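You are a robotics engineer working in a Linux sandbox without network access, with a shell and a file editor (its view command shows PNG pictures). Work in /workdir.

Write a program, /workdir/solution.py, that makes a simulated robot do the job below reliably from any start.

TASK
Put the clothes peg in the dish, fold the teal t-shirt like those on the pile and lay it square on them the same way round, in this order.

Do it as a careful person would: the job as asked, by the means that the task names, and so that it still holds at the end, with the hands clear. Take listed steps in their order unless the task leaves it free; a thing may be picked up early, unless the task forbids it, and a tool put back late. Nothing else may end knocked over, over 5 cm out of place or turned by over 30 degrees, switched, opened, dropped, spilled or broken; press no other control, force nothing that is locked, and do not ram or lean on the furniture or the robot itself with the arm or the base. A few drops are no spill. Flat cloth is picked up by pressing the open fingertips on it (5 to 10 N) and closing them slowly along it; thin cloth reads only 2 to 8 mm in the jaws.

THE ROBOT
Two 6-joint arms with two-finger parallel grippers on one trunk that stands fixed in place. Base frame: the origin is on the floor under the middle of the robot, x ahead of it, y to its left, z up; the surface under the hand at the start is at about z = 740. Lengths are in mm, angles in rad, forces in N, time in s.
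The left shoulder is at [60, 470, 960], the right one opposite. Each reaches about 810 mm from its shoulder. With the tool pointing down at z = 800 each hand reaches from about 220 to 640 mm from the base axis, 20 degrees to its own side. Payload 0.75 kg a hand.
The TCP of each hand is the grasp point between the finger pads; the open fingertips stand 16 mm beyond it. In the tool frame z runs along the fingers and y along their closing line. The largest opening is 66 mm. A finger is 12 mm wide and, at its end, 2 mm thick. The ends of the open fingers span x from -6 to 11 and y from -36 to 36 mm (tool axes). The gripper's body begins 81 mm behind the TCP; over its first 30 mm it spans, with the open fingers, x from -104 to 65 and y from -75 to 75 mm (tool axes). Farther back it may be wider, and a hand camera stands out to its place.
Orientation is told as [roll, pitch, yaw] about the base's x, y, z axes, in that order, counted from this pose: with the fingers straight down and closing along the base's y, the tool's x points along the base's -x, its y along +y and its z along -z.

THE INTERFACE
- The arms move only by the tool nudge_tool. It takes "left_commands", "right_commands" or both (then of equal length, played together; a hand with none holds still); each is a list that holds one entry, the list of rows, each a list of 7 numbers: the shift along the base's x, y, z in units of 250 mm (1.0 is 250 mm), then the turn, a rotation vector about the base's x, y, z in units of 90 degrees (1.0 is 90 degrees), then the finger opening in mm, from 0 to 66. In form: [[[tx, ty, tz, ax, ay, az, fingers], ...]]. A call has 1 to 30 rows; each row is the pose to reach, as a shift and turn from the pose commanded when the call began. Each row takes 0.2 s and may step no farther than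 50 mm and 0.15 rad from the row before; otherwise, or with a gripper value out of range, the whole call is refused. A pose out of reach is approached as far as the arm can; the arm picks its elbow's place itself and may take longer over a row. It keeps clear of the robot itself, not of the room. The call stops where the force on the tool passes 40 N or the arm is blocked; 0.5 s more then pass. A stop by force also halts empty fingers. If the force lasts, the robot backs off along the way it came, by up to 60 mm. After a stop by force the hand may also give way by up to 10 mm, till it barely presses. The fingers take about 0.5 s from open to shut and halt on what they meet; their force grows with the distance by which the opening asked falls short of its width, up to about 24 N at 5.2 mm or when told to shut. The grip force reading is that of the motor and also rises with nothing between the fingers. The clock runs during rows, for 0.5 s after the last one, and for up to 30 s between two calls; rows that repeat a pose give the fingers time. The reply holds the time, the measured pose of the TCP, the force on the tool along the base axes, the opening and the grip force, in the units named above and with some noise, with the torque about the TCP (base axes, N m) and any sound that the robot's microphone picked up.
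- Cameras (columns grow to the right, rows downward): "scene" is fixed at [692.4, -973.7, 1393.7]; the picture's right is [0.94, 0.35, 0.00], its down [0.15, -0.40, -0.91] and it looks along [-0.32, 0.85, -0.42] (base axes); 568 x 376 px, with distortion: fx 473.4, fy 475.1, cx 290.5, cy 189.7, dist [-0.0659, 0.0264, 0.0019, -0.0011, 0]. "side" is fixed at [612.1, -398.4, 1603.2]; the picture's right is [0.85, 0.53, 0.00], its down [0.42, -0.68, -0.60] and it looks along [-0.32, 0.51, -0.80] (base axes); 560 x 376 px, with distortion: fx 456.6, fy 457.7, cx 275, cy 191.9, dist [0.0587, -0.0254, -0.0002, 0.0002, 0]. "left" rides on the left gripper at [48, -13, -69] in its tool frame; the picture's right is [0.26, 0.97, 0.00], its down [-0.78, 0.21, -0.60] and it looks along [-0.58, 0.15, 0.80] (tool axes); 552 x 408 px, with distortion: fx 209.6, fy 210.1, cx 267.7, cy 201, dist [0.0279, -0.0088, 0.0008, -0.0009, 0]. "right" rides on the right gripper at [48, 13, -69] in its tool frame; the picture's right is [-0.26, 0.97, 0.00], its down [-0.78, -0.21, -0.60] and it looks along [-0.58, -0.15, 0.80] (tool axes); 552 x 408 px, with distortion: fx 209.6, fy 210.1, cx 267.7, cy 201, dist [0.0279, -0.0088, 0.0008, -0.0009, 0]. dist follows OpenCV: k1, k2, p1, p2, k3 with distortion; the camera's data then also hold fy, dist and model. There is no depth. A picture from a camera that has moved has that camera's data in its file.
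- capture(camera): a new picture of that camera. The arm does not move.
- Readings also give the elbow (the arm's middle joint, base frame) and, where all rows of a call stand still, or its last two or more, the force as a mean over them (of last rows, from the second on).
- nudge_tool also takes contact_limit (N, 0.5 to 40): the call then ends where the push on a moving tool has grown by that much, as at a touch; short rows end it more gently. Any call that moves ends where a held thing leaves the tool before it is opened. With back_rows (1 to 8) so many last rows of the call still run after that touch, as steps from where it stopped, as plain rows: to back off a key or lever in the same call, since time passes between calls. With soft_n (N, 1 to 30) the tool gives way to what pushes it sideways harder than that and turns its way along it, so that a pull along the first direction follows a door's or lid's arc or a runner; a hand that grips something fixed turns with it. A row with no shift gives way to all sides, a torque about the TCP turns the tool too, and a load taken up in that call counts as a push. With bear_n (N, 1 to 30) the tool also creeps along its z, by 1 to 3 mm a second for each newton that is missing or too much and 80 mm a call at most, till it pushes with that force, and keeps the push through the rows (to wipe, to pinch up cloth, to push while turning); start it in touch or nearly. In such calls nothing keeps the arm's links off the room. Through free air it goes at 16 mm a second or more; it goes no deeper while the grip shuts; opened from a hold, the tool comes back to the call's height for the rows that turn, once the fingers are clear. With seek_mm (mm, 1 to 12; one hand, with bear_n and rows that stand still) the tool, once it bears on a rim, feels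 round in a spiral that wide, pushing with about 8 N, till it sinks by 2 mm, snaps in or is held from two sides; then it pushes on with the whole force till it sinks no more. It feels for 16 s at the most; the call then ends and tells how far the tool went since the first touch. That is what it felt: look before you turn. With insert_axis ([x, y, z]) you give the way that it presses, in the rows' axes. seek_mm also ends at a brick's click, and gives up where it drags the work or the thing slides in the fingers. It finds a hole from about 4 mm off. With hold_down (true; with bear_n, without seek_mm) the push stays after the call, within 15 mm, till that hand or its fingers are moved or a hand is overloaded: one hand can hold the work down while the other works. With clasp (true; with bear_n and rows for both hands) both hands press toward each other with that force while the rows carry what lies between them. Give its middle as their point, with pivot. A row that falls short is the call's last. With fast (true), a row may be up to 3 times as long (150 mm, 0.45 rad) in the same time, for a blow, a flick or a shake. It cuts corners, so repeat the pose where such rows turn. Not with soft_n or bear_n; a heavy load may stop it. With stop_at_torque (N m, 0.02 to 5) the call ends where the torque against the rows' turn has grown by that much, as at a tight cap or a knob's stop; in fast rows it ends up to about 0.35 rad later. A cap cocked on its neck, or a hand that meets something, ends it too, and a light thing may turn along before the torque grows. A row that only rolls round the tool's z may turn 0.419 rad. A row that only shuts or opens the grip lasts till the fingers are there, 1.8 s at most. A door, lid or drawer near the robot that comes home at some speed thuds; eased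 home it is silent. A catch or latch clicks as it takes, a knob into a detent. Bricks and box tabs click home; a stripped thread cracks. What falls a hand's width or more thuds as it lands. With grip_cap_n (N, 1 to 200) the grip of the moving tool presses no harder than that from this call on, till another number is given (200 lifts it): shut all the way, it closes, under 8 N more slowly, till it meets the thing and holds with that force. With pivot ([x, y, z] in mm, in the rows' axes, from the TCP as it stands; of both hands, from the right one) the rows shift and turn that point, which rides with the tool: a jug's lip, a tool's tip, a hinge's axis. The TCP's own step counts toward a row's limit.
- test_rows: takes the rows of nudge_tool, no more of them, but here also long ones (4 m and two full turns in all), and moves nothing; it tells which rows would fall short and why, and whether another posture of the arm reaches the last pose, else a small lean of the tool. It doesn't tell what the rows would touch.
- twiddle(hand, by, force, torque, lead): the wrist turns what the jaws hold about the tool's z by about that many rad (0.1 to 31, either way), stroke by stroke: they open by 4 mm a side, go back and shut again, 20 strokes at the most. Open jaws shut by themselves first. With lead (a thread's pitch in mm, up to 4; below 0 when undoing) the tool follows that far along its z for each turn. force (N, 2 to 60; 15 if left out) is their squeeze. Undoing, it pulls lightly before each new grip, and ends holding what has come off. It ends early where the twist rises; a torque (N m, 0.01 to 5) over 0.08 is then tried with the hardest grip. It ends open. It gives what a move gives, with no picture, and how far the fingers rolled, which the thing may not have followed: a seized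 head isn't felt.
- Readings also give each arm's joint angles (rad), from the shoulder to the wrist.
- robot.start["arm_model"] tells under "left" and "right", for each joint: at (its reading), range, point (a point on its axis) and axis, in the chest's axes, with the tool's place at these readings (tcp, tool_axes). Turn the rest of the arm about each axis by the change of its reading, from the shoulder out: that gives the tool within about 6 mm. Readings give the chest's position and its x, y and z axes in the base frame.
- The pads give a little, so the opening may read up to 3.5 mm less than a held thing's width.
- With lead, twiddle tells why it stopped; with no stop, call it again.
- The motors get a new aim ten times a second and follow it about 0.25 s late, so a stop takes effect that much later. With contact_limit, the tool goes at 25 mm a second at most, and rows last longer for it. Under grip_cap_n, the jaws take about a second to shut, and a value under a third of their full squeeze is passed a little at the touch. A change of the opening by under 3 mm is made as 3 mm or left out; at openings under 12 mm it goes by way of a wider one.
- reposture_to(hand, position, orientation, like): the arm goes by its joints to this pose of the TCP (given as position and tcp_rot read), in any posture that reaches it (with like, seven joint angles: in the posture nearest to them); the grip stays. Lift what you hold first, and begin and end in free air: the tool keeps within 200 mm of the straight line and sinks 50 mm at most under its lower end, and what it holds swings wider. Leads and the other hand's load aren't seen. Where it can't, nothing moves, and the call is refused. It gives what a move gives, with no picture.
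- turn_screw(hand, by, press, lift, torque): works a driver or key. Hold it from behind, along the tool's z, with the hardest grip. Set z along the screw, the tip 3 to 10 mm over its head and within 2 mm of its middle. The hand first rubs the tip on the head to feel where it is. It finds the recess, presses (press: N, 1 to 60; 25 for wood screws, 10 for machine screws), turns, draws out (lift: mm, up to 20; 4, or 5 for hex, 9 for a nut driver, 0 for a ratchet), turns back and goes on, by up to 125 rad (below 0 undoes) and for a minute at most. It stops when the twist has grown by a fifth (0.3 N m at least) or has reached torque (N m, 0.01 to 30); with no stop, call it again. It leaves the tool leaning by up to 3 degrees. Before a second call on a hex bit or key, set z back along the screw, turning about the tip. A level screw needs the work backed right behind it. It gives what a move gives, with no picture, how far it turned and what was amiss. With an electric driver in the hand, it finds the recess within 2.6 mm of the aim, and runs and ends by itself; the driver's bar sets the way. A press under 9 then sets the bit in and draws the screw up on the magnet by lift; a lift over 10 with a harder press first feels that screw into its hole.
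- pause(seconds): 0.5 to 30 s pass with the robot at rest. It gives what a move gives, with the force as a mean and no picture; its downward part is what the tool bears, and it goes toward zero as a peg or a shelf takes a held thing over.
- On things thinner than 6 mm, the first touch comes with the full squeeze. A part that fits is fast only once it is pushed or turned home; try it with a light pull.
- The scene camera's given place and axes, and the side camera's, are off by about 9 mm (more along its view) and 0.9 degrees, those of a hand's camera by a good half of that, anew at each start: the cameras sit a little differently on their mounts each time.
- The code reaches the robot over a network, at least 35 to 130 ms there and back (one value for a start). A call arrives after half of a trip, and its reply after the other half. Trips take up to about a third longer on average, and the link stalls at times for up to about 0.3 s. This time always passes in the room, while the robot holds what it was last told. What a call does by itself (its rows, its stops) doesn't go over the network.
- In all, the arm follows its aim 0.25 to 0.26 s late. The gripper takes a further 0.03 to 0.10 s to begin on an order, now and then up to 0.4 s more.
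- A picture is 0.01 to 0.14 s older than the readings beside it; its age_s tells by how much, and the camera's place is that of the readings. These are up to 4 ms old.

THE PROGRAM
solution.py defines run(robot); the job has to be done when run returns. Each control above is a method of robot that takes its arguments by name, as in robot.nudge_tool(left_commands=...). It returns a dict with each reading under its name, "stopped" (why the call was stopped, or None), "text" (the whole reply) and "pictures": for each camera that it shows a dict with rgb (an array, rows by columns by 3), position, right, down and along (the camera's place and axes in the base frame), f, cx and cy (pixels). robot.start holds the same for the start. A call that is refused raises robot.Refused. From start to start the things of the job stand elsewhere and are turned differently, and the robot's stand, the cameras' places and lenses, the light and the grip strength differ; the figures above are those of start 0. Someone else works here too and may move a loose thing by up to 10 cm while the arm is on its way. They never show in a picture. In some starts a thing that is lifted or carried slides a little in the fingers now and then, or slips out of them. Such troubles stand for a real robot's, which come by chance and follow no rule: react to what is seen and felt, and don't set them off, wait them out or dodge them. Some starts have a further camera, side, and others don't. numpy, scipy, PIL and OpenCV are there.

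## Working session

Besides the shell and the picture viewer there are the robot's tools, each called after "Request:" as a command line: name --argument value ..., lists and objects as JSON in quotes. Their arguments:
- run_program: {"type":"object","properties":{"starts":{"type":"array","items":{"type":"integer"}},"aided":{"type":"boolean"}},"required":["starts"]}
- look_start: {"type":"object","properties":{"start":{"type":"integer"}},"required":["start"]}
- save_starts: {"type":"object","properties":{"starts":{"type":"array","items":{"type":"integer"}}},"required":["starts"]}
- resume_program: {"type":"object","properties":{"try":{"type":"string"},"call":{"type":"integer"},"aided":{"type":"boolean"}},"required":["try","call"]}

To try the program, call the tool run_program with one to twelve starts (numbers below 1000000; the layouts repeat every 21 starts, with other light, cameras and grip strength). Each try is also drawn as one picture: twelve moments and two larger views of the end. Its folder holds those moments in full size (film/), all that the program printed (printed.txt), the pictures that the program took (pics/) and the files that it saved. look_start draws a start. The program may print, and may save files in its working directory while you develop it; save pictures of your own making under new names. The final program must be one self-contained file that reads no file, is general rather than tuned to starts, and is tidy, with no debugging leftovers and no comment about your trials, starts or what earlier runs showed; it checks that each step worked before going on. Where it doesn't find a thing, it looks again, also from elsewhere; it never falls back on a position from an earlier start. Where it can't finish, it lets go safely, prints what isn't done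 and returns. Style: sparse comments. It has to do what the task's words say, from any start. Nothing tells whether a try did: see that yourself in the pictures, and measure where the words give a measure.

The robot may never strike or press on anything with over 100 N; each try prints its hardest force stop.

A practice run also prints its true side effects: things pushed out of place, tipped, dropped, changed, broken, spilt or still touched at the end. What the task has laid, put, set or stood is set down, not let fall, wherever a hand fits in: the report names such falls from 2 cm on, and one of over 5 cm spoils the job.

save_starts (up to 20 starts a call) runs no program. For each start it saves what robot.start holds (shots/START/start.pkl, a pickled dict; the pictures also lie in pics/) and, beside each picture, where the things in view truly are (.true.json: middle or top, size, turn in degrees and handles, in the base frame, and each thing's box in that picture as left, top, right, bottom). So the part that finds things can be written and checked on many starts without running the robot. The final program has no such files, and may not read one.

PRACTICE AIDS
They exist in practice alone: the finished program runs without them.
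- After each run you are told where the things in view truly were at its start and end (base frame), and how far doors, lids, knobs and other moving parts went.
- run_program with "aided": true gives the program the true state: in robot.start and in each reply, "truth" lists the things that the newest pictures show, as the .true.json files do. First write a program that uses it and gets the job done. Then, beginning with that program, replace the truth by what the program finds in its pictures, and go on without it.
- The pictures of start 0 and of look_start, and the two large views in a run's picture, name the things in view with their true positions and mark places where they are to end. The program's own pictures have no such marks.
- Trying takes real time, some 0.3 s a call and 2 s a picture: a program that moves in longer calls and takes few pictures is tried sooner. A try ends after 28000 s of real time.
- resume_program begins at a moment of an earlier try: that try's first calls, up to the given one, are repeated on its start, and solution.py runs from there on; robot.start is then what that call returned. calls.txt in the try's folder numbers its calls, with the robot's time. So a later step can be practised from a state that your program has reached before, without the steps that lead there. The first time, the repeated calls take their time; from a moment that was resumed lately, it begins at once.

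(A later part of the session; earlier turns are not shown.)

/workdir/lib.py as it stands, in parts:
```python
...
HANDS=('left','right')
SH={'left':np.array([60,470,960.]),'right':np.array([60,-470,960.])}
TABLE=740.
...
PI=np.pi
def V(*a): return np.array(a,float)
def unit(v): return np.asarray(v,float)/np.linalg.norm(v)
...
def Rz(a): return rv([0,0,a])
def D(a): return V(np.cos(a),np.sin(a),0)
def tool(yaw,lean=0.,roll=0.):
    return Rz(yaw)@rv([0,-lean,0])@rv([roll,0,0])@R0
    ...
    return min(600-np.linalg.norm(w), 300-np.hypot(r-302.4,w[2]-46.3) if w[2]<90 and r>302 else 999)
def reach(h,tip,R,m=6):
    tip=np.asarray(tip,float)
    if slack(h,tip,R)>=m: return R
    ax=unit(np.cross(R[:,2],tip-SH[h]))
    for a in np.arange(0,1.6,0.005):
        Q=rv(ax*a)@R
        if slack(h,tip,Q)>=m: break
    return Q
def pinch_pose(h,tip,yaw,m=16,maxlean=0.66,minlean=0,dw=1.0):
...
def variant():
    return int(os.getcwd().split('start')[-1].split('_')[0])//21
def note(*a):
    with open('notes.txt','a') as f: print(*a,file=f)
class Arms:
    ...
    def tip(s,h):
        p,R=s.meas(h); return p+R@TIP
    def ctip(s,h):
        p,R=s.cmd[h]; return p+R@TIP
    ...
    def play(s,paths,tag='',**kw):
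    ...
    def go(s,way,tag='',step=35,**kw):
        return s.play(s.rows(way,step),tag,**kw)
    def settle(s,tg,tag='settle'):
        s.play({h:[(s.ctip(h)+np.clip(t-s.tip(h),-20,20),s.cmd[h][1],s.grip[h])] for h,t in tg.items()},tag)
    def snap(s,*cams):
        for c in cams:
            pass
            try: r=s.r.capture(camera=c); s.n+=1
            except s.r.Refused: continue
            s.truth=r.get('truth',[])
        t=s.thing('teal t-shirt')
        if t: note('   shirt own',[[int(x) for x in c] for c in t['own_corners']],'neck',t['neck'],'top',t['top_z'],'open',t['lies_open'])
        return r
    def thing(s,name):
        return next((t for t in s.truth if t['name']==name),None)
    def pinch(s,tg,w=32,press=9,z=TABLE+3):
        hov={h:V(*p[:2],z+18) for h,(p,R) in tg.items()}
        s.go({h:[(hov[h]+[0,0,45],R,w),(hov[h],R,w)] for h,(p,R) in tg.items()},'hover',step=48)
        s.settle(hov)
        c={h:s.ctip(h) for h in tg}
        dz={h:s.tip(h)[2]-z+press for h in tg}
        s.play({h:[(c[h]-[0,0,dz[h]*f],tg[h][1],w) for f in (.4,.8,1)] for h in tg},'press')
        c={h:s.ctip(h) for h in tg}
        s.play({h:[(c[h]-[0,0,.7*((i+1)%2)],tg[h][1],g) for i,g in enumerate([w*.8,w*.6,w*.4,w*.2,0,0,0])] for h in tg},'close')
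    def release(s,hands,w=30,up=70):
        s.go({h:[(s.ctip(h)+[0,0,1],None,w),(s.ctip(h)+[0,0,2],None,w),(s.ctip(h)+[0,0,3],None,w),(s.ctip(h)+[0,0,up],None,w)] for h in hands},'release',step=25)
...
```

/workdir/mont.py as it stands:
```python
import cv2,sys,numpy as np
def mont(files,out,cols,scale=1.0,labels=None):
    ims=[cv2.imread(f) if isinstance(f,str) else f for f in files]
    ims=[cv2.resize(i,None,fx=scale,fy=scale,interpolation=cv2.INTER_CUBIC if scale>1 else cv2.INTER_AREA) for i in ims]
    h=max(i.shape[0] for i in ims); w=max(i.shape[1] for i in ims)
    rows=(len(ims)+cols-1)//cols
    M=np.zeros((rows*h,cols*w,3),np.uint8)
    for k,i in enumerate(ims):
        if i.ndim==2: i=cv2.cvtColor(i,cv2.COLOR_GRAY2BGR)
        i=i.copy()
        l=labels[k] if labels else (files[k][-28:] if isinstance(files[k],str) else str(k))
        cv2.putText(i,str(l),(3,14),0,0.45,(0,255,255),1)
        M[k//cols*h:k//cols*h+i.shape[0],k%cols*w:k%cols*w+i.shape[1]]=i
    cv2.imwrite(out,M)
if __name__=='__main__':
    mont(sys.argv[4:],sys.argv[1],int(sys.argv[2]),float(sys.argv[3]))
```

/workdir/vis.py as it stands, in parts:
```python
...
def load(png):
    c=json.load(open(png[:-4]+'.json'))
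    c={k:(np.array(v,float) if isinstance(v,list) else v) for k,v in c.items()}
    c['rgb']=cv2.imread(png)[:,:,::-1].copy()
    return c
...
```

View /workdir/start0/pics/000_side.png

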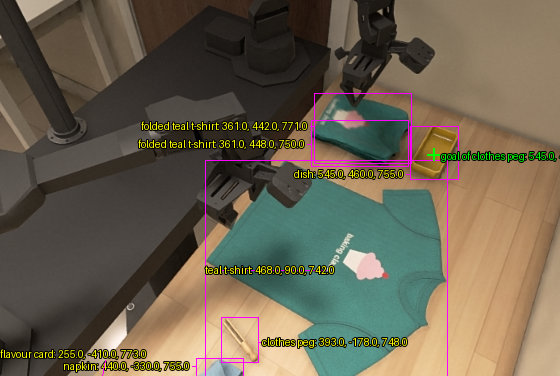

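```bash
cd /workdir; ls runs/006_start115/pics runs/006_start115/film runs/006_start10/pics; cat runs/006_start115/notes.txt | cut -c1-220; cat shots/0/pics/000_side.true.json | head -c 2500
```

```text
runs/006_start10/pics:
000_left.json
000_left.png
000_right.json
000_right.png
000_scene.json
000_scene.png
000_side.json
000_side.png
008_side.json
008_side.png
022_side.json
022_side.png
029_side.json
029_side.png
030_scene.json
030_scene.png
035_side.json
035_side.png
036_scene.json
036_scene.png
038_side.json
038_side.png
039_scene.json
039_scene.png
041_side.json
041_side.png
042_scene.json
042_scene.png
045_side.json
045_side.png
046_scene.json
046_scene.png
047_left.json
047_left.png

runs/006_start115/film:
00_0s.png
01_11s.png
02_17s.png
03_22s.png
04_29s.png
05_36s.png
06_36s.png
07_48s.png
08_52s.png
09_57s.png
10_61s.png
11_61s.png

runs/006_start115/pics:
000_left.json
000_left.png
000_right.json
000_right.png
000_scene.json
000_scene.png
000_side.json
000_side.png
008_side.json
008_side.png
022_side.json
022_side.png
029_side.json
029_side.png
030_scene.json
030_scene.png
035_side.json
035_side.png
036_scene.json
036_scene.png
[1] hover t=2.4 r=3 |l 630,182,758 lag=7,-2,3 F=-8,4,2 gap=32.1 |r 272,-35,770 lag=-0,5,-9 F=1,1,2 gap=32.1
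[2] settle t=3.2 r=4 |l 637,179,758 lag=8,-1,6 F=-13,6,3 gap=32.1 |r 270,-36,756 lag=2,11,-4 F=-3,-8,2 gap=32.1
[3] press t=4.3 r=11 |l 640,177,745 lag=5,1,-5 F=-12,7,7 gap=31.8 |r 272,-32,741 lag=0,7,-11 F=-3,-9,10 gap=32.3
[4] close t=11.5 r=78 |l 641,175,744 lag=3,3,-5 F=-1,-0,8 gap=2.0 |r 273,-27,740 lag=-2,2,-11 F=-2,-6,11 gap=5.5
[5] drag t=13.6 r=107 |l 610,181,743 lag=-0,-6,9 F=12,-6,-0 gap=2.0 |r 344,-124,754 lag=2,-2,1 F=5,6,-3 gap=3.5
[6] release t=15.3 r=128 |r 340,-131,817 lag=7,4,8 F=-1,-0,-3 gap=29.5
   shirt own [[211, 128, 742], [320, -166, 742], [626, -146, 741], [517, 321, 746]] neck [666.0, 118.0, 742.0] top 764.0 open 0.98
[8] hover t=17.1 r=148 |r 262,62,762 lag=2,4,-1 F=-2,-7,2 gap=32.5
[9] settle t=17.9 r=155 |r 263,64,759 lag=4,5,2 F=-5,-14,2 gap=32.5
[10] press t=19.8 r=173 |r 265,67,741 lag=2,2,-5 F=-4,-8,7 gap=31.6
[11] close t=22.4 r=206 |r 266,68,740 lag=1,1,-5 F=-4,-9,6 gap=3.4
[12] up t=25.6 r=257 |l 597,212,1091 lag=-4,8,21 F=6,-4,1 gap=2.0 |r 274,46,1096 lag=-4,-2,16 F=2,5,-1 gap=3.4
[13] down t=28.6 r=297 |l 673,72,909 lag=1,-2,11 F=-12,9,-1 gap=2.0 |r 351,-107,913 lag=1,1,7 F=6,8,-0 gap=3.4
[14] back t=31.6 r=345 |l 574,236,744 lag=8,3,10 F=12,-6,-2 gap=2.0 |r 256,57,754 lag=3,5,-0 F=-4,-12,2 gap=3.4
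[15] release t=33.5 r=358 |l 573,241,802 lag=9,-2,22 F=-1,1,-3 gap=30.0 |r 257,56,807 lag=3,7,17 F=0,-1,-4 gap=30.2
[16]  t=36.4 r=362 |l 430,298,896 lag=0,2,4 F=6,-3,-0 gap=32.9 |r 398,-151,901 lag=2,1,-1 F=-7,-4,-0 gap=30.2
   shirt own [[248, 3, 742], [297, -77, 742], [530, 149, 741], [576, 112, 750]] neck [639.0, 156.0, 742.0] top 777.0 open 0.51
[18] hover t=38.3 r=365 |l 425,132,764 lag=6,-4,1 F=-4,3,3 gap=35.8 |r 494,-6,763 lag=5,7,2 F=-10,-7,2 gap=36.3
[19] settle t=39.0 r=366 |l 432,127,765 lag=7,-3,1 F=-6,5,2 gap=35.8 |r 502,0,763 lag=2,8,4 F=-12,-9,2 gap=36.3
[20] press t=40.2 r=373 |l 435,124,747 lag=3,1,-8 F=-6,5,13 gap=36.0 |r 501,-0,738 lag=3,8,3 F=-11,-9,3 gap=36.3
[21] close t=47.7 r=432 |l 436,121,746 lag=2,3,-8 F=-2,1,8 gap=6.0 |r 501,3,737 lag=3,5,4 F=1,1,1 gap=0.0
[22] up t=51.5 r=460 |l 577,63,986 lag=5,-0,9 F=-13,8,-3 gap=2.2 |r 522,-67,982 lag=-3,0,13 F=11,8,2 gap=0.0
   shirt own [[606, 141, 776], [425, 60, 745], [562, 94, 741], [571, 34, 788]] neck [574.0, 83.0, 746.0] top 990.0 open 0.18
[25] lay t=55.2 r=488 |l 378,165,756 lag=4,-5,6 F=6,-3,-4 gap=2.2 |r 319,29,765 lag=-0,2,-3 F=-0,-1,3 gap=0.0
[26] release t=56.9 r=501 |l 376,166,822 lag=5,-6,10 F=-2,1,-4 gap=30.2 |r 316,22,819 lag=3,8,13 F=-1,-1,-4 gap=30.0
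[27] away t=60.5 r=506 |l 378,428,995 lag=2,2,5 F=-1,0,-4 gap=65.9 |r 327,-329,1000 lag=3,-1,-0 F=-1,0,-3 gap=64.0
   shirt own [[552, 170, 750], [391, 71, 748], [560, 96, 741], [527, 62, 744]] neck [570.0, 87.0, 746.0] top 805.0 open 0.27
{"time_s": 0.0, "things": [{"name": "clothes peg", "centre": [393.0, -178.0, 748.0], "size": [100.0, 14.0, 16.0], "yaw": 162.0, "tilt": 0, "foot_top_z": [740.0, 756.0], "box": [221, 317, 258, 362]}, {"name": "class dish", "top": [545.0, 460.0, 745.0], "size": [142.0, 62.0], "yaw": -90.0}, {"name": "teal t-shirt", "centre": [468.0, 90.0, 742.0], "corners": [[237.0, -76.0, 742.0], [583.0, -162.0, 743.0], [583.0, 342.0, 743.0], [237.0, 257.0, 742.0]], "top_z": 748.0, "own_corners": [[237.0, 257.0, 742.0], [237.0, -76.0, 742.0], [583.0, -162.0, 743.0], [583.0, 342.0, 743.0]], "lies_open": 1.0, "neck": [671.0, 90.0, 742.0], "box": [205, 160, 447, 385]}, {"name": "folded teal t-shirt", "centre": [361.0, 442.0, 771.0], "size": [189.0, 229.0, 21.0], "yaw": -84.0, "tilt": 0, "foot_top_z": [761.0, 782.0], "box": [314, 93, 411, 163]}, {"name": "folded teal t-shirt", "centre": [361.0, 448.0, 750.0], "size": [189.0, 229.0, 21.0], "yaw": -87.0, "tilt": 0, "foot_top_z": [738.0, 762.0], "box": [311, 120, 408, 166]}, {"name": "dish", "centre": [545.0, 460.0, 755.0], "size": [150.0, 70.0, 30.0], "yaw": -90.0, "tilt": 0, "foot_top_z": [740.0, 770.0], "box": [410, 126, 458, 179]}, {"name": "napkin", "centre": [440.0, -330.0, 755.0], "corners": [[435.0, -487.0, 741.0], [516.0, -452.0, 741.0], [433.0, -225.0, 741.0], [373.0, -246.0, 741.0]], "top_z": 789.0, "own_corners": [[436.0, -238.0, 741.0], [396.0, -324.0, 741.0], [435.0, -487.0, 741.0], [569.0, -301.0, 741.0]], "lies_open": 0.31, "box": [196, 358, 243, 384]}, {"name": "flavour card", "centre": [255.0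, -410.0, 773.0], "size": [88.0, 9.0, 67.0], "yaw": -90.0, "tilt": 0, "foot_top_z": [740.0, 807.0], "box": [101, 381, 109, 385]}]}
```

```bash
cd /workdir; cat runs/006_start10/notes.txt | cut -c1-200 | sed -n 16,40p; python3 mont.py v/m.png 3 1 runs/006_start10/pics/022_side.png runs/006_start10/pics/029_side.png runs/006_start10/pics/030_scene.png runs/006_start10/pics/035_side.png runs/006_start10/pics/036_scene.png runs/006_start10/pics/045_side.png
```

```text
[16]  t=37.4 r=362 |l 430,299,896 lag=-0,1,4 F=6,-2,-2 gap=33.0 |r 396,-156,892 lag=4,6,8 F=-2,-0,-3 gap=30.3
   shirt own [[244, 66, 742], [274, -8, 742], [544, 153, 741], [587, 111, 752]] neck [656.0, 144.0, 742.0] top 776.0 open 0.51
[18] hover t=39.2 r=367 |l 443,162,764 lag=5,-3,1 F=-3,1,2 gap=36.0 |r 484,12,761 lag=5,8,4 F=-9,-9,2 gap=36.3
[19] settle t=40.0 r=371 |l 447,159,763 lag=6,-3,3 F=-6,3,3 gap=36.0 |r 491,20,764 lag=3,9,5 F=-12,-10,2 gap=36.3
[20] press t=41.2 r=378 |l 450,156,748 lag=3,-1,-7 F=-6,4,11 gap=36.0 |r 490,21,744 lag=3,7,-0 F=-4,-4,3 gap=36.3
[21] close t=53.5 r=465 |l 454,155,747 lag=-1,1,-7 F=-3,2,8 gap=3.0 |r 490,22,738 lag=3,6,4 F=-4,-3,1 gap=0.0
[22] up t=57.4 r=496 |l 582,61,987 lag=-1,2,8 F=2,-3,2 gap=2.7 |r 518,-65,981 lag=1,-1,14 F=10,9,2 gap=0.0
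   shirt own [[590, 114, 774], [423, 55, 751], [593, 86, 741], [574, 26, 811]] neck [584.0, 58.0, 759.0] top 992.0 open 0.18
[25] lay t=61.2 r=527 |l 381,165,756 lag=-0,-5,6 F=6,-4,-3 gap=2.7 |r 319,28,768 lag=-1,2,-6 F=1,2,3 gap=0.0
[26] release t=63.0 r=540 |r 314,19,818 lag=4,11,14 F=-0,-1,-5 gap=30.0
[27]  t=65.5 r=556 |r 327,-330,999 lag=3,-0,1 F=-1,1,-4 gap=65.4
   shirt own [[571, 140, 747], [394, 59, 748], [586, 95, 741], [506, 64, 756]] neck [565.0, 84.0, 747.0] top 789.0 open 0.27
[30] drag t=69.2 r=582 |l 352,454,811 lag=2,2,-3 F=6,-1,-4 gap=2.7
   shirt own [[479, 324, 745], [290, 353, 748], [475, 259, 741], [386, 302, 756]] neck [455.0, 277.0, 743.0] top 825.0 open 0.27
[33] drag t=71.9 r=607 |l 238,554,807 lag=1,2,-3 F=4,3,-2 gap=2.7
   shirt own [[411, 479, 790], [268, 404, 746], [429, 379, 741], [331, 428, 787]] neck [410.0, 431.0, 784.0] top 825.0 open 0.29
[36] release t=73.8 r=619 |l 234,552,875 lag=5,4,-1 F=0,-1,-4 gap=29.7
[37]  t=76.8 r=620 |l 377,431,1048 lag=3,-1,2 F=-5,1,-4 gap=65.7
   shirt own [[411, 478, 790], [268, 404, 746], [429, 379, 741], [331, 427, 787]] neck [410.0, 431.0, 784.0] top 825.0 open 0.29
```

View /workdir/v/m.png

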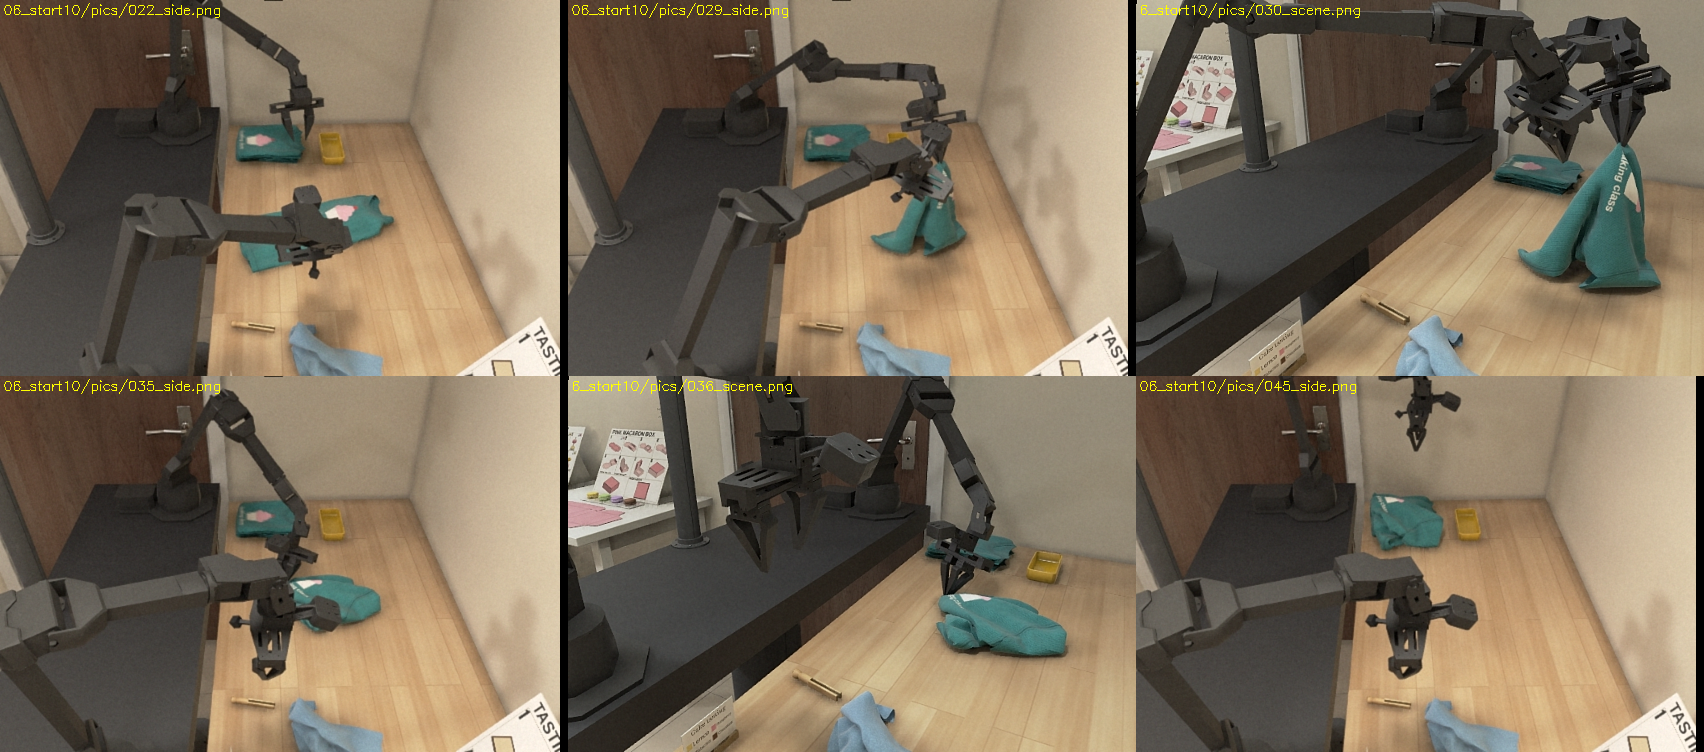

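```bash
cd /workdir; for s in 31 57 73 94 136; do echo $s; grep -E "^\[(2[0-5])\]|own" runs/006_start$s/notes.txt | cut -c1-170 | sed -n 2,8p; done; ls runs/004_start4/pics
```

```text
31
[13] down t=28.6 r=310 |l 671,75,912 lag=3,-5,8 F=-5,5,1 gap=2.5 |r 351,-105,913 lag=0,-1,7 F=7,8,-1 gap=2.0
   shirt own [[280, -11, 742], [310, -12, 742], [562, 153, 741], [602, 85, 756]] neck [652.0, 184.0, 742.0] top 777.0 open 0.53
[20] press t=41.1 r=381 |l 456,154,746 lag=-1,-2,-8 F=-6,4,10 gap=35.3 |r 523,32,740 lag=4,10,4 F=-10,-9,3 gap=35.8
[21] close t=44.1 r=406 |l 458,152,746 lag=-2,-1,-8 F=-1,2,10 gap=3.4 |r 524,35,739 lag=3,7,4 F=0,-1,2 gap=2.0
[22] up t=47.8 r=438 |l 576,65,986 lag=5,-2,9 F=-14,8,-4 gap=3.4 |r 520,-66,983 lag=-2,-0,12 F=10,8,1 gap=1.7
   shirt own [[543, 79, 760], [445, -24, 742], [520, -85, 820], [560, -15, 842]] neck [612.0, -23.0, 798.0] top 996.0 open 0.19
[25] lay t=51.5 r=468 |l 379,162,755 lag=3,-2,7 F=7,-3,-3 gap=3.4 |r 315,22,762 lag=4,8,-0 F=-2,-8,3 gap=1.7
57
[13] down t=25.8 r=233 |l 671,55,907 lag=-1,-6,13 F=-11,8,-2 gap=2.6 |r 317,-61,915 lag=2,1,5 F=6,9,-0 gap=3.0
   shirt own [[244, 71, 742], [263, 10, 742], [540, 214, 741], [604, 81, 745]] neck [661.0, 175.0, 742.0] top 769.0 open 0.49
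[20] press t=38.7 r=301 |l 440,176,747 lag=0,-1,-5 F=-5,2,10 gap=35.5 |r 484,41,743 lag=4,5,-3 F=-4,-4,3 gap=36.0
[21] close t=42.0 r=336 |l 443,174,747 lag=-2,1,-5 F=-1,1,7 gap=1.8 |r 485,42,742 lag=3,4,-3 F=-6,-6,4 gap=1.9
[22] up t=45.5 r=367 |l 578,121,984 lag=4,0,11 F=-11,5,-4 gap=1.8 |r 552,-16,978 lag=2,-4,17 F=14,11,2 gap=1.9
   shirt own [[572, 133, 776], [511, -55, 758], [562, 35, 788], [566, 83, 783]] neck [592.0, 26.0, 769.0] top 988.0 open 0.15
[25] lay t=49.5 r=403 |l 363,171,757 lag=1,-6,5 F=5,-3,-3 gap=1.6 |r 332,22,772 lag=4,2,-10 F=3,1,2 gap=1.9
73
[13] down t=28.6 r=273 |l 672,74,908 lag=3,-3,12 F=-14,10,-1 gap=2.5 |r 350,-107,917 lag=1,1,3 F=6,9,-0 gap=2.0
   shirt own [[283, -8, 742], [348, -7, 741], [553, 152, 741], [594, 99, 745]] neck [651.0, 188.0, 742.0] top 780.0 open 0.53
94
136
000_left.json
000_left.png
000_right.json
000_right.png
000_scene.json
000_scene.png
000_side.json
000_side.png
008_side.json
008_side.png
016_side.json
016_side.png
017_scene.json
017_scene.png
019_side.json
019_side.png
020_scene.json
020_scene.png
022_side.json
022_side.png
026_side.json
026_side.png
027_scene.json
027_scene.png
```

```bash
cd /workdir; ls runs/006_start31/pics runs/006_start57/pics | grep png | tr '\n' ' '; python3 - <<'E'
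import cv2,glob
from mont import mont
fs=[]
for s in (31,57):
    p=sorted(glob.glob(f'runs/006_start{s}/pics/*_side.png'))+sorted(glob.glob(f'runs/006_start{s}/pics/*_scene.png'))
    print(p)
E
```

```text
000_left.png 000_right.png 000_scene.png 000_side.png 008_side.png 022_side.png 029_side.png 030_scene.png 035_side.png 036_scene.png 038_side.png 039_scene.png 041_side.png 042_scene.png 045_side.png 046_scene.png 047_left.png 000_left.png 000_right.png 000_scene.png 000_side.png 008_side.png 022_side.png 030_side.png 031_scene.png 036_side.png 037_scene.png 039_side.png 040_scene.png 042_side.png 043_scene.png 047_side.png 048_scene.png 049_left.png ['runs/006_start31/pics/000_side.png', 'runs/006_start31/pics/008_side.png', 'runs/006_start31/pics/022_side.png', 'runs/006_start31/pics/029_side.png', 'runs/006_start31/pics/035_side.png', 'runs/006_start31/pics/038_side.png', 'runs/006_start31/pics/041_side.png', 'runs/006_start31/pics/045_side.png', 'runs/006_start31/pics/000_scene.png', 'runs/006_start31/pics/030_scene.png', 'runs/006_start31/pics/036_scene.png', 'runs/006_start31/pics/039_scene.png', 'runs/006_start31/pics/042_scene.png', 'runs/006_start31/pics/046_scene.png']
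['runs/006_start57/pics/000_side.png', 'runs/006_start57/pics/008_side.png', 'runs/006_start57/pics/022_side.png', 'runs/006_start57/pics/030_side.png', 'runs/006_start57/pics/036_side.png', 'runs/006_start57/pics/039_side.png', 'runs/006_start57/pics/042_side.png', 'runs/006_start57/pics/047_side.png', 'runs/006_start57/pics/000_scene.png', 'runs/006_start57/pics/031_scene.png', 'runs/006_start57/pics/037_scene.png', 'runs/006_start57/pics/040_scene.png', 'runs/006_start57/pics/043_scene.png', 'runs/006_start57/pics/048_scene.png']
```

```bash
cd /workdir; cat > crop.py <<'E'
import cv2,sys,numpy as np
def crops(fs,out,cols,box=(150,60,500,330),s=1.5):
    ims=[]
    for f in fs:
        b=box
        if isinstance(f,tuple): f,b=f
        im=cv2.imread(f)[b[1]:b[3],b[0]:b[2]]
        im=cv2.resize(im,(int((box[2]-box[0])*s),int((box[3]-box[1])*s)),interpolation=cv2.INTER_CUBIC)
        cv2.putText(im,f.replace('runs/','').replace('/pics','').replace('.png',''),(2,12),0,.4,(0,255,255),1)
        ims.append(im)
    while len(ims)%cols: ims.append(np.zeros_like(ims[0]))
    cv2.imwrite(out,np.vstack([np.hstack(ims[i:i+cols]) for i in range(0,len(ims),cols)]))
E
python3 - <<'E'
from crop import crops
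a='runs/006_start31/pics/';b='runs/006_start57/pics/'
sb=(218,40,568,310)
crops([a+'022_side.png',(a+'030_scene.png',sb),(a+'036_scene.png',sb),b+'022_side.png',(b+'031_scene.png',sb),(b+'037_scene.png',sb),'runs/004_start4/pics/019_side.png',('runs/004_start4/pics/020_scene.png',sb),'runs/004_start4/pics/022_side.png'],'v/m.png',3,s=1.4)
E
```

```text
(no output)
```

View /workdir/v/m.png

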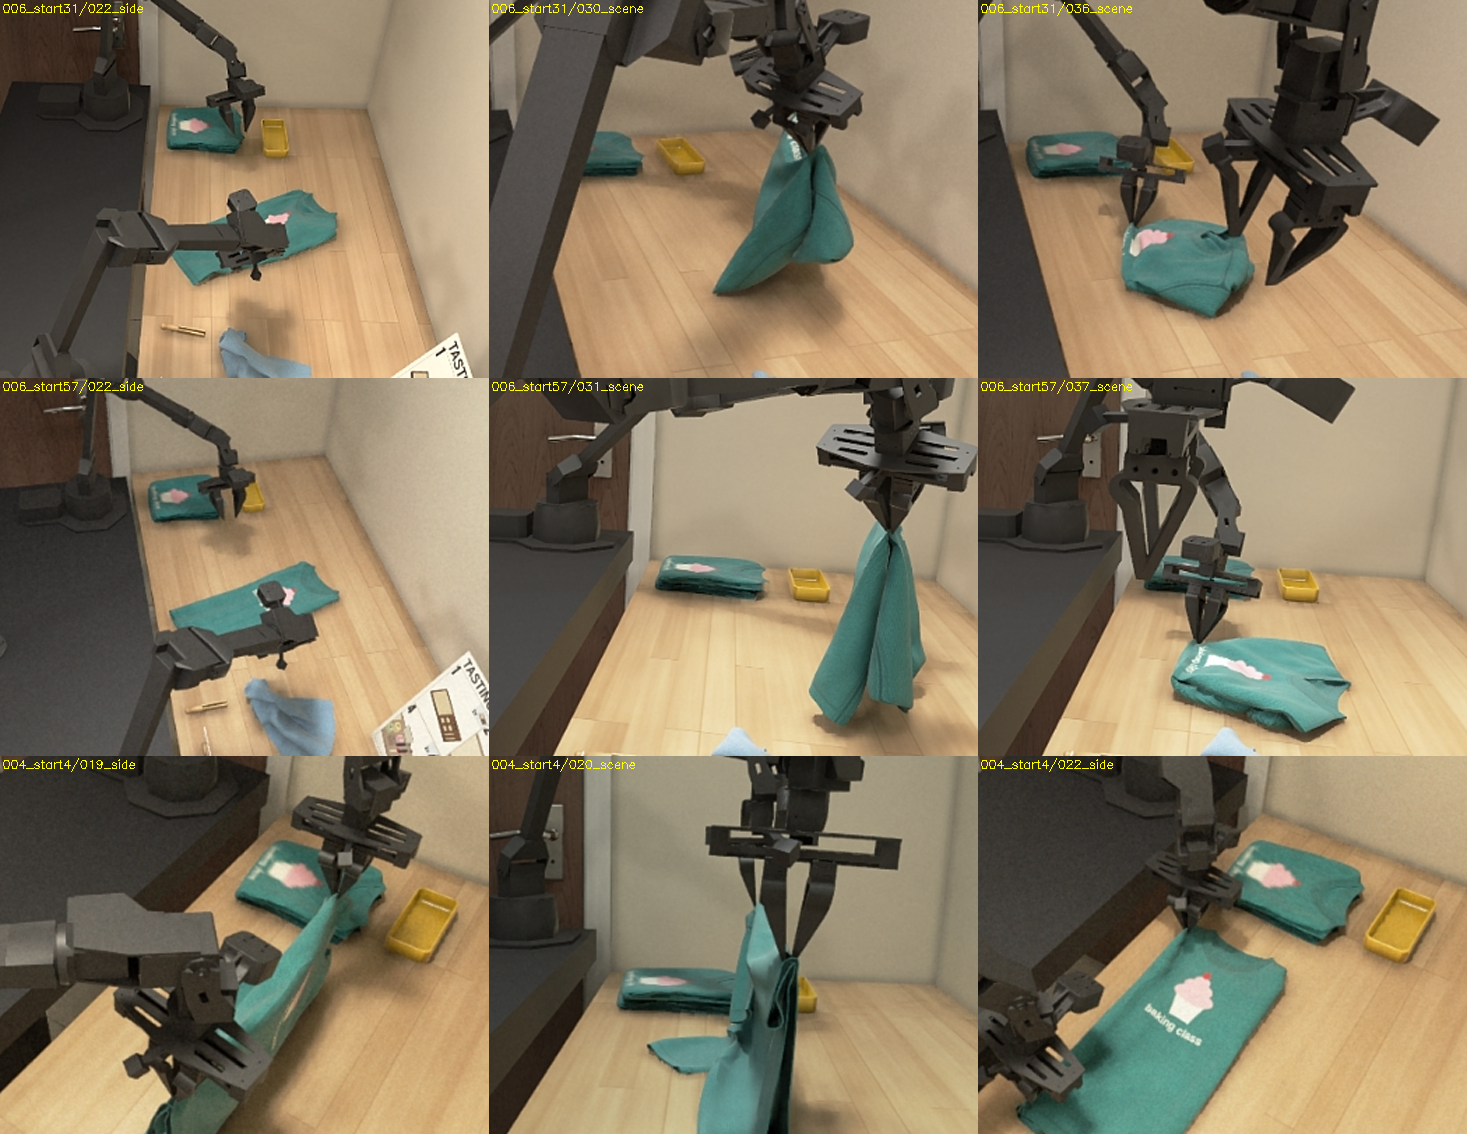

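```bash
cd /workdir; python3 - <<'E'
from crop import crops
b='runs/006_start57/pics/'
sb=(218,40,568,310)
crops([b+'036_side.png',b+'039_side.png',b+'042_side.png',(b+'040_scene.png',sb),(b+'048_scene.png',sb),(b+'049_left.png',(60,0,500,340))],'v/m.png',3,s=1.4)
E
python3 - <<'E'
import json,glob
for k in range(20):
    t=json.load(open(f'/workdir/shots/{k}/pics/000_side.true.json'))['things']
    t2=json.load(open(f'/workdir/shots/{k}/pics/000_scene.true.json'))['things']
    d={}
    for x in t+t2: d[(x['name'],x.get('centre',[0,0,0])[2])]=x
    o=[]
    for (n,z),x in d.items():
        if n.startswith('folded'): o.append(('P',x['centre'][:2],x['yaw']+90))
        if n=='dish': o.append(('D',x['centre'][:2]))
        if n=='teal t-shirt': o.append(('S',x['neck'][:2]))
        if n=='clothes peg': o.append(('g',x['centre'][:2],x['yaw']))
    print(k,str(sorted(o)).replace('.0','').replace("'",''))
E
```

```text
0 [(D, [545, 460]), (P, [361, 442], 6), (P, [361, 448], 3), (S, [671, 90]), (g, [393, -178], 162)]
1 [(D, [495, 460]), (P, [309, 442], 4), (P, [310, 447], 1), (S, [621, 90]), (g, [304, -147], 124)]
2 [(D, [545, 560]), (P, [354, 548], 3), (P, [354, 553], 1), (S, [671, 190]), (g, [289, -187], 62)]
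3 [(D, [495, 510]), (P, [307, 528], -6), (P, [309, 528], -3), (S, [621, 140]), (g, [244, -123], 8)]
4 [(D, [545, 460]), (P, [363, 433], 4), (P, [364, 439], 2), (S, [671, 90]), (g, [334, -112], 7)]
5 [(D, [545, 460]), (P, [355, 437], -4), (P, [357, 435], -1), (S, [671, 90]), (g, [334, -154], 2)]
6 [(D, [545, 460]), (P, [359, 430], -3), (P, [360, 428], 0), (S, [671, 90]), (g, [315, -189], -23)]
7 [(D, [545, 460]), (P, [365, 445], 4), (P, [366, 450], 1), (S, [671, 90]), (g, [335, -157], 113)]
8 [(D, [545, 460]), (P, [355, 453], -6), (P, [357, 453], -3), (S, [671, 90]), (g, [282, -152], 2)]
9 [(D, [545, 460]), (P, [348, 451], -1), (P, [350, 447], 2), (S, [671, 90]), (g, [328, -193], 7)]
10 [(D, [545, 460]), (P, [346, 490], -1), (P, [348, 486], 1), (S, [671, 90]), (g, [293, -223], -11)]
11 [(D, [545, 460]), (P, [365, 458], -1), (P, [366, 454], 2), (S, [671, 90]), (g, [277, -212], -70)]
12 [(D, [495, 460]), (P, [307, 428], -1), (P, [309, 424], 1), (S, [621, 90]), (g, [272, -132], -128)]
13 [(D, [495, 460]), (P, [309, 419], -6), (P, [310, 418], -3), (S, [621, 90]), (g, [286, -173], -17)]
14 [(D, [545, 460]), (P, [352, 478], -4), (P, [354, 476], -1), (S, [671, 90]), (g, [283, -108], 17)]
15 [(D, [545, 560]), (P, [353, 561], -2), (P, [354, 558], 1), (S, [671, 190]), (g, [277, -178], 3)]
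16 [(D, [545, 460]), (P, [349, 456], -3), (P, [351, 454], -1), (S, [671, 90]), (g, [314, -108], 164)]
17 [(D, [545, 460]), (P, [349, 420], -2), (P, [351, 417], 1), (S, [671, 90]), (g, [385, -154], -93)]
18 [(D, [495, 460]), (P, [306, 450], 0), (P, [308, 446], 2), (S, [621, 90]), (g, [266, -113], 149)]
19 [(D, [545, 460]), (P, [360, 462], -2), (P, [361, 459], 0), (S, [671, 90]), (g, [297, -236], -107)]
```

View /workdir/v/m.png

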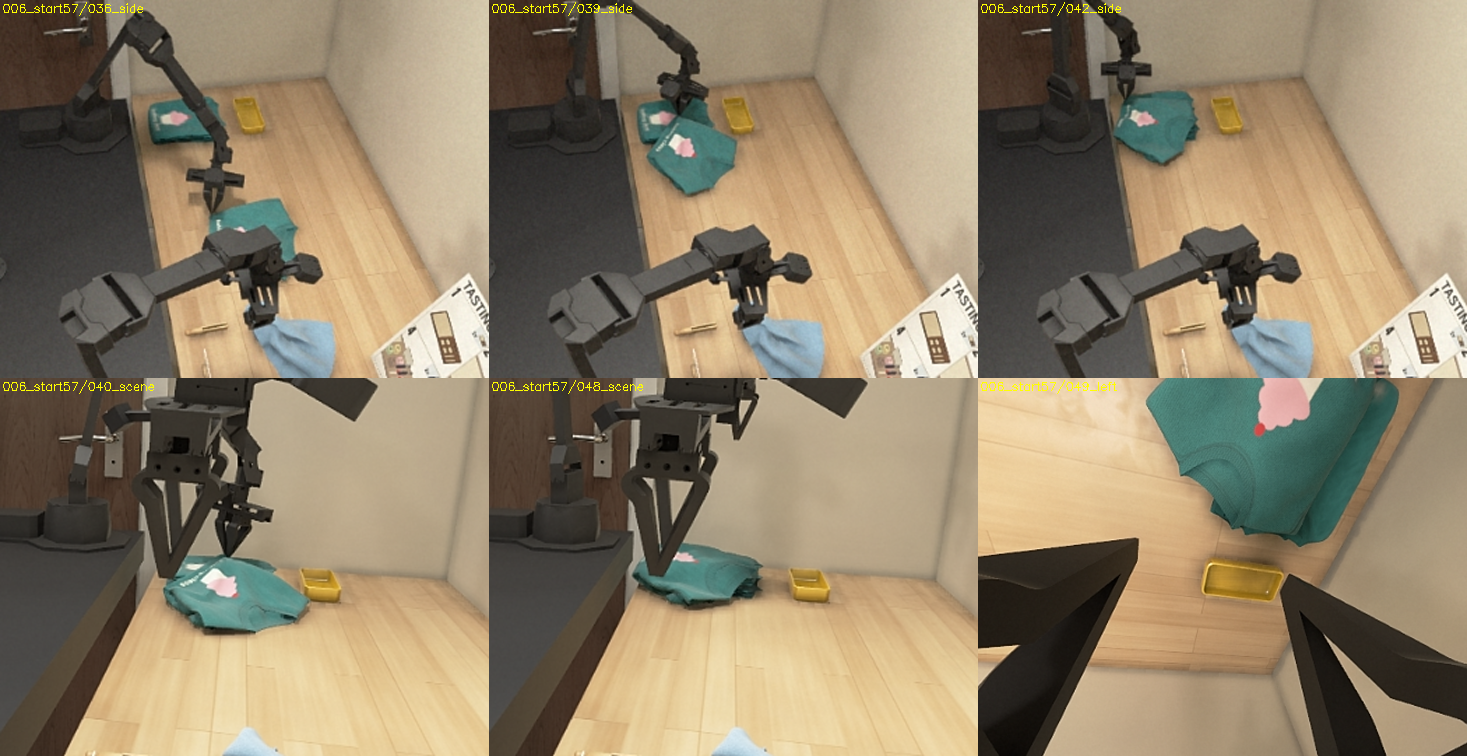

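```bash
cd /workdir; cat > geo.py <<'E'
from lib import *
def need(h,p,m=12):
    d=p-SH[h]; r=np.hypot(*d[:2])
    l=np.radians(np.arange(0,91))
    wr=r-216*np.sin(l); wz=d[2]+216*np.cos(l)
    s=np.minimum(600-np.hypot(wr,wz),np.where((wz<90)&(wr>302),300-np.hypot(wr-302.4,wz-46.3),999))
    ok=np.nonzero(s>=m)[0]
    return ok[0] if len(ok) else 99
if __name__=='__main__':
  res=[]
  for th in np.arange(0,.61,.1):
    e,n=D(th),D(th+PI/2)
    for cx in range(420,500,10):
      for cy in range(-20,100,10):
        C=V(cx,cy,740)
        if (C-e*214+n*95)[0]<205: continue
        if min(-(V(433,-125,740)-C)@n,-(V(373,-146,740)-C)@n,-(V(569,-201,740)-C)@n)<110: continue
        z=[need('left',C+e*184-n*100+[0,0,180]),need('left',C+e*184+n*70+[0,0,370]),need('left',C+e*184+n*92+[0,0,10])]
        if max(z)>70: continue
        mid=[need('left',C+e*10+n*80),need('right',C+e*10-n*80)]
        best=None
        for ph in np.arange(-.4,.31,.1):
          E,N=D(ph),D(ph+PI/2)
          for px in range(320,380,10):
            if min((V(px,0,0)-E*105+N*s*80)[0] for s in(1,-1))<220: continue
            for py in range(140,330,5):
              P=V(px,py,740)
              if min((P+E*a*115+N*b*95-C)@n for a in(1,-1) for b in(1,-1))>=107: break
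            l=[need('right',P+E*135-N*80+[0,0,275]),need('right',P-E*105-N*80+[0,0,60])]
            if best is None or max(l)<best[0]: best=(max(l),round(ph,1),px,py,l)
        res.append((max(max(z),best[0]),round(th,1),cx,cy,z,mid,best[1:]))
  res.sort(key=lambda r:r[0])
  for r in res[:14]: print(str(r).replace('np.int64','').replace('np.float64',''))
E
python3 geo.py
```

```text
((50), (0.5), 440, 20, [(49), (31), (0)], [(0), (5)], ((-0.4), 350, 265, [(50), (38)]))
((51), (0.4), 440, 30, [(51), (34), (0)], [(0), (5)], ((-0.4), 350, 270, [(51), (40)]))
((51), (0.5), 450, 30, [(50), (31), (0)], [(0), (9)], ((-0.4), 350, 270, [(51), (40)]))
((53), (0.4), 440, 20, [(53), (35), (2)], [(0), (3)], ((-0.4), 350, 260, [(49), (37)]))
((53), (0.5), 440, 30, [(47), (29), (0)], [(0), (7)], ((-0.4), 350, 275, [(53), (42)]))
((53), (0.5), 460, 30, [(53), (33), (0)], [(0), (11)], ((-0.4), 350, 265, [(50), (38)]))
((53), (0.5), 460, 40, [(51), (32), (0)], [(0), (13)], ((-0.4), 350, 275, [(53), (42)]))
((54), (0.3), 440, 40, [(53), (37), (4)], [(0), (5)], ((-0.4), 350, 280, [(54), (44)]))
((54), (0.4), 440, 40, [(49), (33), (0)], [(0), (7)], ((-0.4), 350, 280, [(54), (44)]))
((54), (0.4), 450, 30, [(54), (36), (3)], [(0), (7)], ((-0.4), 350, 270, [(51), (40)]))
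((54), (0.4), 450, 40, [(52), (34), (1)], [(0), (8)], ((-0.4), 350, 280, [(54), (44)]))
((54), (0.5), 450, 40, [(48), (30), (0)], [(0), (11)], ((-0.4), 350, 280, [(54), (44)]))
((54), (0.5), 470, 40, [(54), (34), (1)], [(0), (15)], ((-0.4), 350, 270, [(51), (40)]))
((54), (0.5), 470, 50, [(52), (33), (0)], [(0), (17)], ((-0.4), 350, 280, [(54), (44)]))
```

```bash
cd /workdir; cat vis.py; python3 - <<'E'
import re
s=open('lib.py').read()
s=s.replace("def reach(h,tip,R,m=6):","def reach(h,tip,R,m=11):")
old=s[s.index("    def pinch(s,tg"):s.index("    def release(")]
new='''    def pinch(s,tg,w=32,z=TABLE+3,look=False,up=45):
        hov={h:V(*p[:2],z+18) for h,(p,R) in tg.items()}
        s.go({h:[(hov[h]+[0,0,up],R,w),(hov[h],R,w)] for h,(p,R) in tg.items()},'hover',step=48)
        s.settle(hov)
        if look:
            for h in tg: s.r.capture(camera=h); s.n+=1
        dz={h:s.tip(h)[2]-z+9 for h in tg}
        for k in range(3):
            s.play({h:[(s.ctip(h)-[0,0,dz[h]*f],s.cmd[h][1],w) for f in ((.4,.8,1) if k==0 else (1,))] for h in tg},'press')
            dz={h:0 if s.last[h+'_ft_force'][2]>=6.5 or (s.ctip(h)-s.tip(h))[2]<-10 else 6 for h in tg}
            if not any(dz.values()): break
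        s.play({h:[(s.ctip(h)-[0,0,.7*((i+1)%2)],s.cmd[h][1],g) for i,g in enumerate([w*.8,w*.6,w*.4,w*.2,0,0,0])] for h in tg},'close')
    def view(s,c,z=1010,h='left'):
        R=tool(-PI/2,-.25) if h=='left' else tool(PI/2,-.25)
        s.go({h:[(V(c[0],c[1]-(25 if h=='left' else -25),z),R,66)]},'view',step=48)
        s.snap(h)
'''
s=s.replace(old,new)
s=s.replace("""        if t: note(""","""        for p in s.truth:
            if p['name'].startswith('folded'): note('   pile',p['centre'],p['yaw']+90)
        if t: note(""")
open('lib.py','w').write(s)
E
cat > solution.py <<'E'
import sys,re; sys.path.insert(0,'/workdir')
from lib import *
def run(robot):
    var=variant()
    A=Arms(robot); z=TABLE
    sh=A.thing('teal t-shirt')
    top=lambda:max([t for t in A.truth if t['name'].startswith('folded')],key=lambda t:t['centre'][2])
    pile=top(); P0=V(*pile['centre'][:2],z)
    x0=sh['own_corners'][0][0]; y0=sh['neck'][1]
    S=lambda u,v,h=0:V(x0+u,y0+v,z+h)
    W=92
    pl,pr=S(400,W),S(35,-120)
    Rl=pinch_pose('left',pl,0); Rr=tool(0)
    A.pinch({'left':(pl,Rl),'right':(pr,Rr)},look=True)
    th=0.3; pl2=V(610,175,z)
    A.go({'left':[(pl+(pl2-pl)*k+[0,0,12],Rz(k*th)@Rl,0) for k in (0,.5,1)],'right':[(pl+(pl2-pl)*k+Rz(k*th)@(pr-pl)*0.97+[0,0,15],Rz(k*th)@Rr,0) for k in (0,.5,1)]},'drag')
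    A.release(['right'])
    A.snap('side')
    cs=A.thing('teal t-shirt')['own_corners']; c=np.array(cs[0]); d=unit(np.array(cs[1])-c)
    pr=c+d*(166.5-W)+Rz(PI/2)@d*30
    A.pinch({'right':(pr,tool(th))},look=True)
    L=368
    th=[.2,.3][var%2]; C=V(*[(438,28),(445,38)][var%2],z); n=D(th+PI/2); e=D(th)
    def two(v,h):
        d=e*L/2; c=C+n*v+[0,0,h]
        return {'left':(c+d+[0,0,3],tool(th),0),'right':(c-d,tool(th),0)}
    def seq(*ks):
        ks=[two(*k) for k in ks]
        return {h:[k[h] for k in ks] for h in HANDS}
    hr=180; H=342
    A.go(seq((70,80),(70,250),(H-hr-92,H+35)),'up')
    A.go(seq((H-hr-92,H+3),(-100,hr)),'down',step=25)
    A.go(seq((-65,hr-10),(22,75),(92,14)),'back',step=25)
    tl,tr=A.tip('left'),A.tip('right')
    A.release(HANDS)
    A.go({'left':[(V(500,200,950),tool(-.5),66)],'right':[(V(350,-300,950),tool(.8,.3),32)]},step=48)
    A.view(C); A.snap('side')
    t=A.thing('teal t-shirt'); neck=V(*t['neck'])
    e=unit((tl-tr)*[1,1,0]); th=np.arctan2(e[1],e[0]); n=D(th+PI/2)
    M=(tl+tr)/2-n*91; M+=e*((neck-M)@e-212); M[2]=z
    note('M',M,th,'neck v',(neck-M)@n)
    P=V(330,0,z); P[1]=next(y for y in range(150,400,2) if (V(P[0]+115,y-95,z)-M)@n>=110)
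    P[0]=np.clip(P[0],P0[0]-.15*(P0[1]-P[1]),P0[0]+.15*(P0[1]-P[1]))
    Rp=tool(-PI/2,-.25); Rv=tool(-PI/2,0)
    a=P0+[0,95+25,10]
    A.go({'left':[(a+[0,-30,130],Rp,66),(a+[0,0,30],Rp,66)]},'to pile',step=48)
    A.settle({'left':a+[0,0,30]}); A.snap('left')
    dz=A.ctip('left')-A.tip('left')
    b=P+[0,95+8,10]; dz[1]=0
    A.go({'left':[(a+dz,Rp,66),(a+dz+(b-a)*.3,Rp,66),(a+dz+(b-a)*.6,Rv,66),(b+dz-[0,5,0],Rv,66)]},'push',step=20)
    A.go({'left':[(b+[0,25,10],Rv,66),(b+[0,25,120],Rv,66)]},'off',step=48)
    A.view(P-[0,100,0]); A.snap('side')
    pile=top(); P=V(*pile['centre'][:2],782); ph=np.radians(pile['yaw']+90)
    G,T=[(78,0),(78,0),(78,5),(78,5),(70,3),(70,3),(84,2),(84,2)][var]
    pl,pr=M+n*G,M-n*G
    Rl=tool(th-PI/2,.42); Rr=tool(th+PI/2,.42)
    A.pinch({'left':(pl,Rl),'right':(pr,Rr)},w=34,z=z+7,look=True,up=90)
    def two(c,a,h):
        c=V(*c[:2],z+h); d=D(a+PI/2)*(G+T)
        return {'left':(c+d,Rz(a-th)@Rl,0),'right':(c-d,Rz(a-th)@Rr,0)}
    E=D(ph); F=P-E*106
    A.go(seq((M,th,120),(M,th,260),(M*.7+.3*(F+E*240),th*.5,305),(F+E*240,ph,305)),'up')
    A.settle({h:two(F+E*240,ph,295)[h][0] for h in HANDS})
    off={h:A.ctip(h)-A.tip(h) for h in HANDS}
    A.snap('side','scene')
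    A.go(seq((F+E*235,ph,275),(F+E*110,ph,165),(F,ph,68)),'lay',step=25)
    A.settle({h:two(F,ph,66)[h][0] for h in HANDS})
    A.release(HANDS)
    A.go({'left':[(V(330,350,950),Rv,66)],'right':[(V(330,-300,950),tool(.8,.3),66)]},step=48)
    A.view(P,1040); A.snap('side','scene')
    P=V(*top()['centre'][:2],z)
    a=P+[0,-95-35,10]; b=P0+[0,-95-11,10]
    A.go({'left':[(a+[0,0,130],Rp,66),(a+[0,0,30],Rp,66)]},'to pile',step=48)
    A.settle({'left':a+[0,0,30]})
    dz=A.ctip('left')-A.tip('left'); dz[1]=0
    A.go({'left':[(a+dz,Rp,66),(b+dz+[0,5,0],Rp,66)]},'push',step=20)
    A.go({'left':[(b+[0,-25,10],Rp,66),(b+[0,-25,130],Rp,66)]},'off',step=48)
    A.view(P0-[0,30,0],1040); A.snap('side','scene')
E
```

```text
import cv2,numpy as np,json,pickle
def load(png):
    c=json.load(open(png[:-4]+'.json'))
    c={k:(np.array(v,float) if isinstance(v,list) else v) for k,v in c.items()}
    c['rgb']=cv2.imread(png)[:,:,::-1].copy()
    return c
def project(c,P):
    P=np.asarray(P,float)-c['position']
    z=P@c['along']; z=np.where(z>1,z,np.nan)
    x=P@c['right']/z; y=P@c['down']/z
    k1,k2,p1,p2,k3=c.get('dist',np.zeros(5))
    r2=x*x+y*y
    r2=np.where(r2<3.5,r2,np.nan)
    g=1+k1*r2+k2*r2**2+k3*r2**3
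    return np.stack([c['f']*(x*g+2*p1*x*y+p2*(r2+2*x*x))+c['cx'],c.get('fy',c['f'])*(y*g+p1*(r2+2*y*y)+2*p2*x*y)+c['cy']],-1)
def ortho(c,z=742,x0=100,x1=900,y0=-400,y1=700,s=1.5,grid=True):
    X,Y=np.meshgrid(np.arange(x1,x0,-s),np.arange(y1,y0,-s),indexing='ij')
    uv=np.nan_to_num(project(c,np.stack([X,Y,np.full_like(X,z)],-1)),nan=-10).astype(np.float32)
    im=cv2.remap(c['rgb'][:,:,::-1],uv[...,0],uv[...,1],cv2.INTER_CUBIC)
    if grid:
        o=im.copy()
        for x in range(int(np.ceil(x0/100))*100,x1,100):
            r=int((x1-x)/s); cv2.line(o,(0,r),(9999,r),(255,255,255),1); cv2.putText(im,str(x),(2,r-2),0,0.4,(0,255,255),1);cv2.putText(o,str(x),(2,r-2),0,0.4,(0,255,255),1)
        for y in range(int(np.ceil(y0/100))*100,y1,100):
            r=int((y1-y)/s); cv2.line(o,(r,0),(r,9999),(255,255,255),1); cv2.putText(im,str(y),(r+2,im.shape[0]-4),0,0.4,(0,255,255),1);cv2.putText(o,str(y),(r+2,im.shape[0]-4),0,0.4,(0,255,255),1)
        im=cv2.addWeighted(o,0.35,im,0.65,0)
    return im
```

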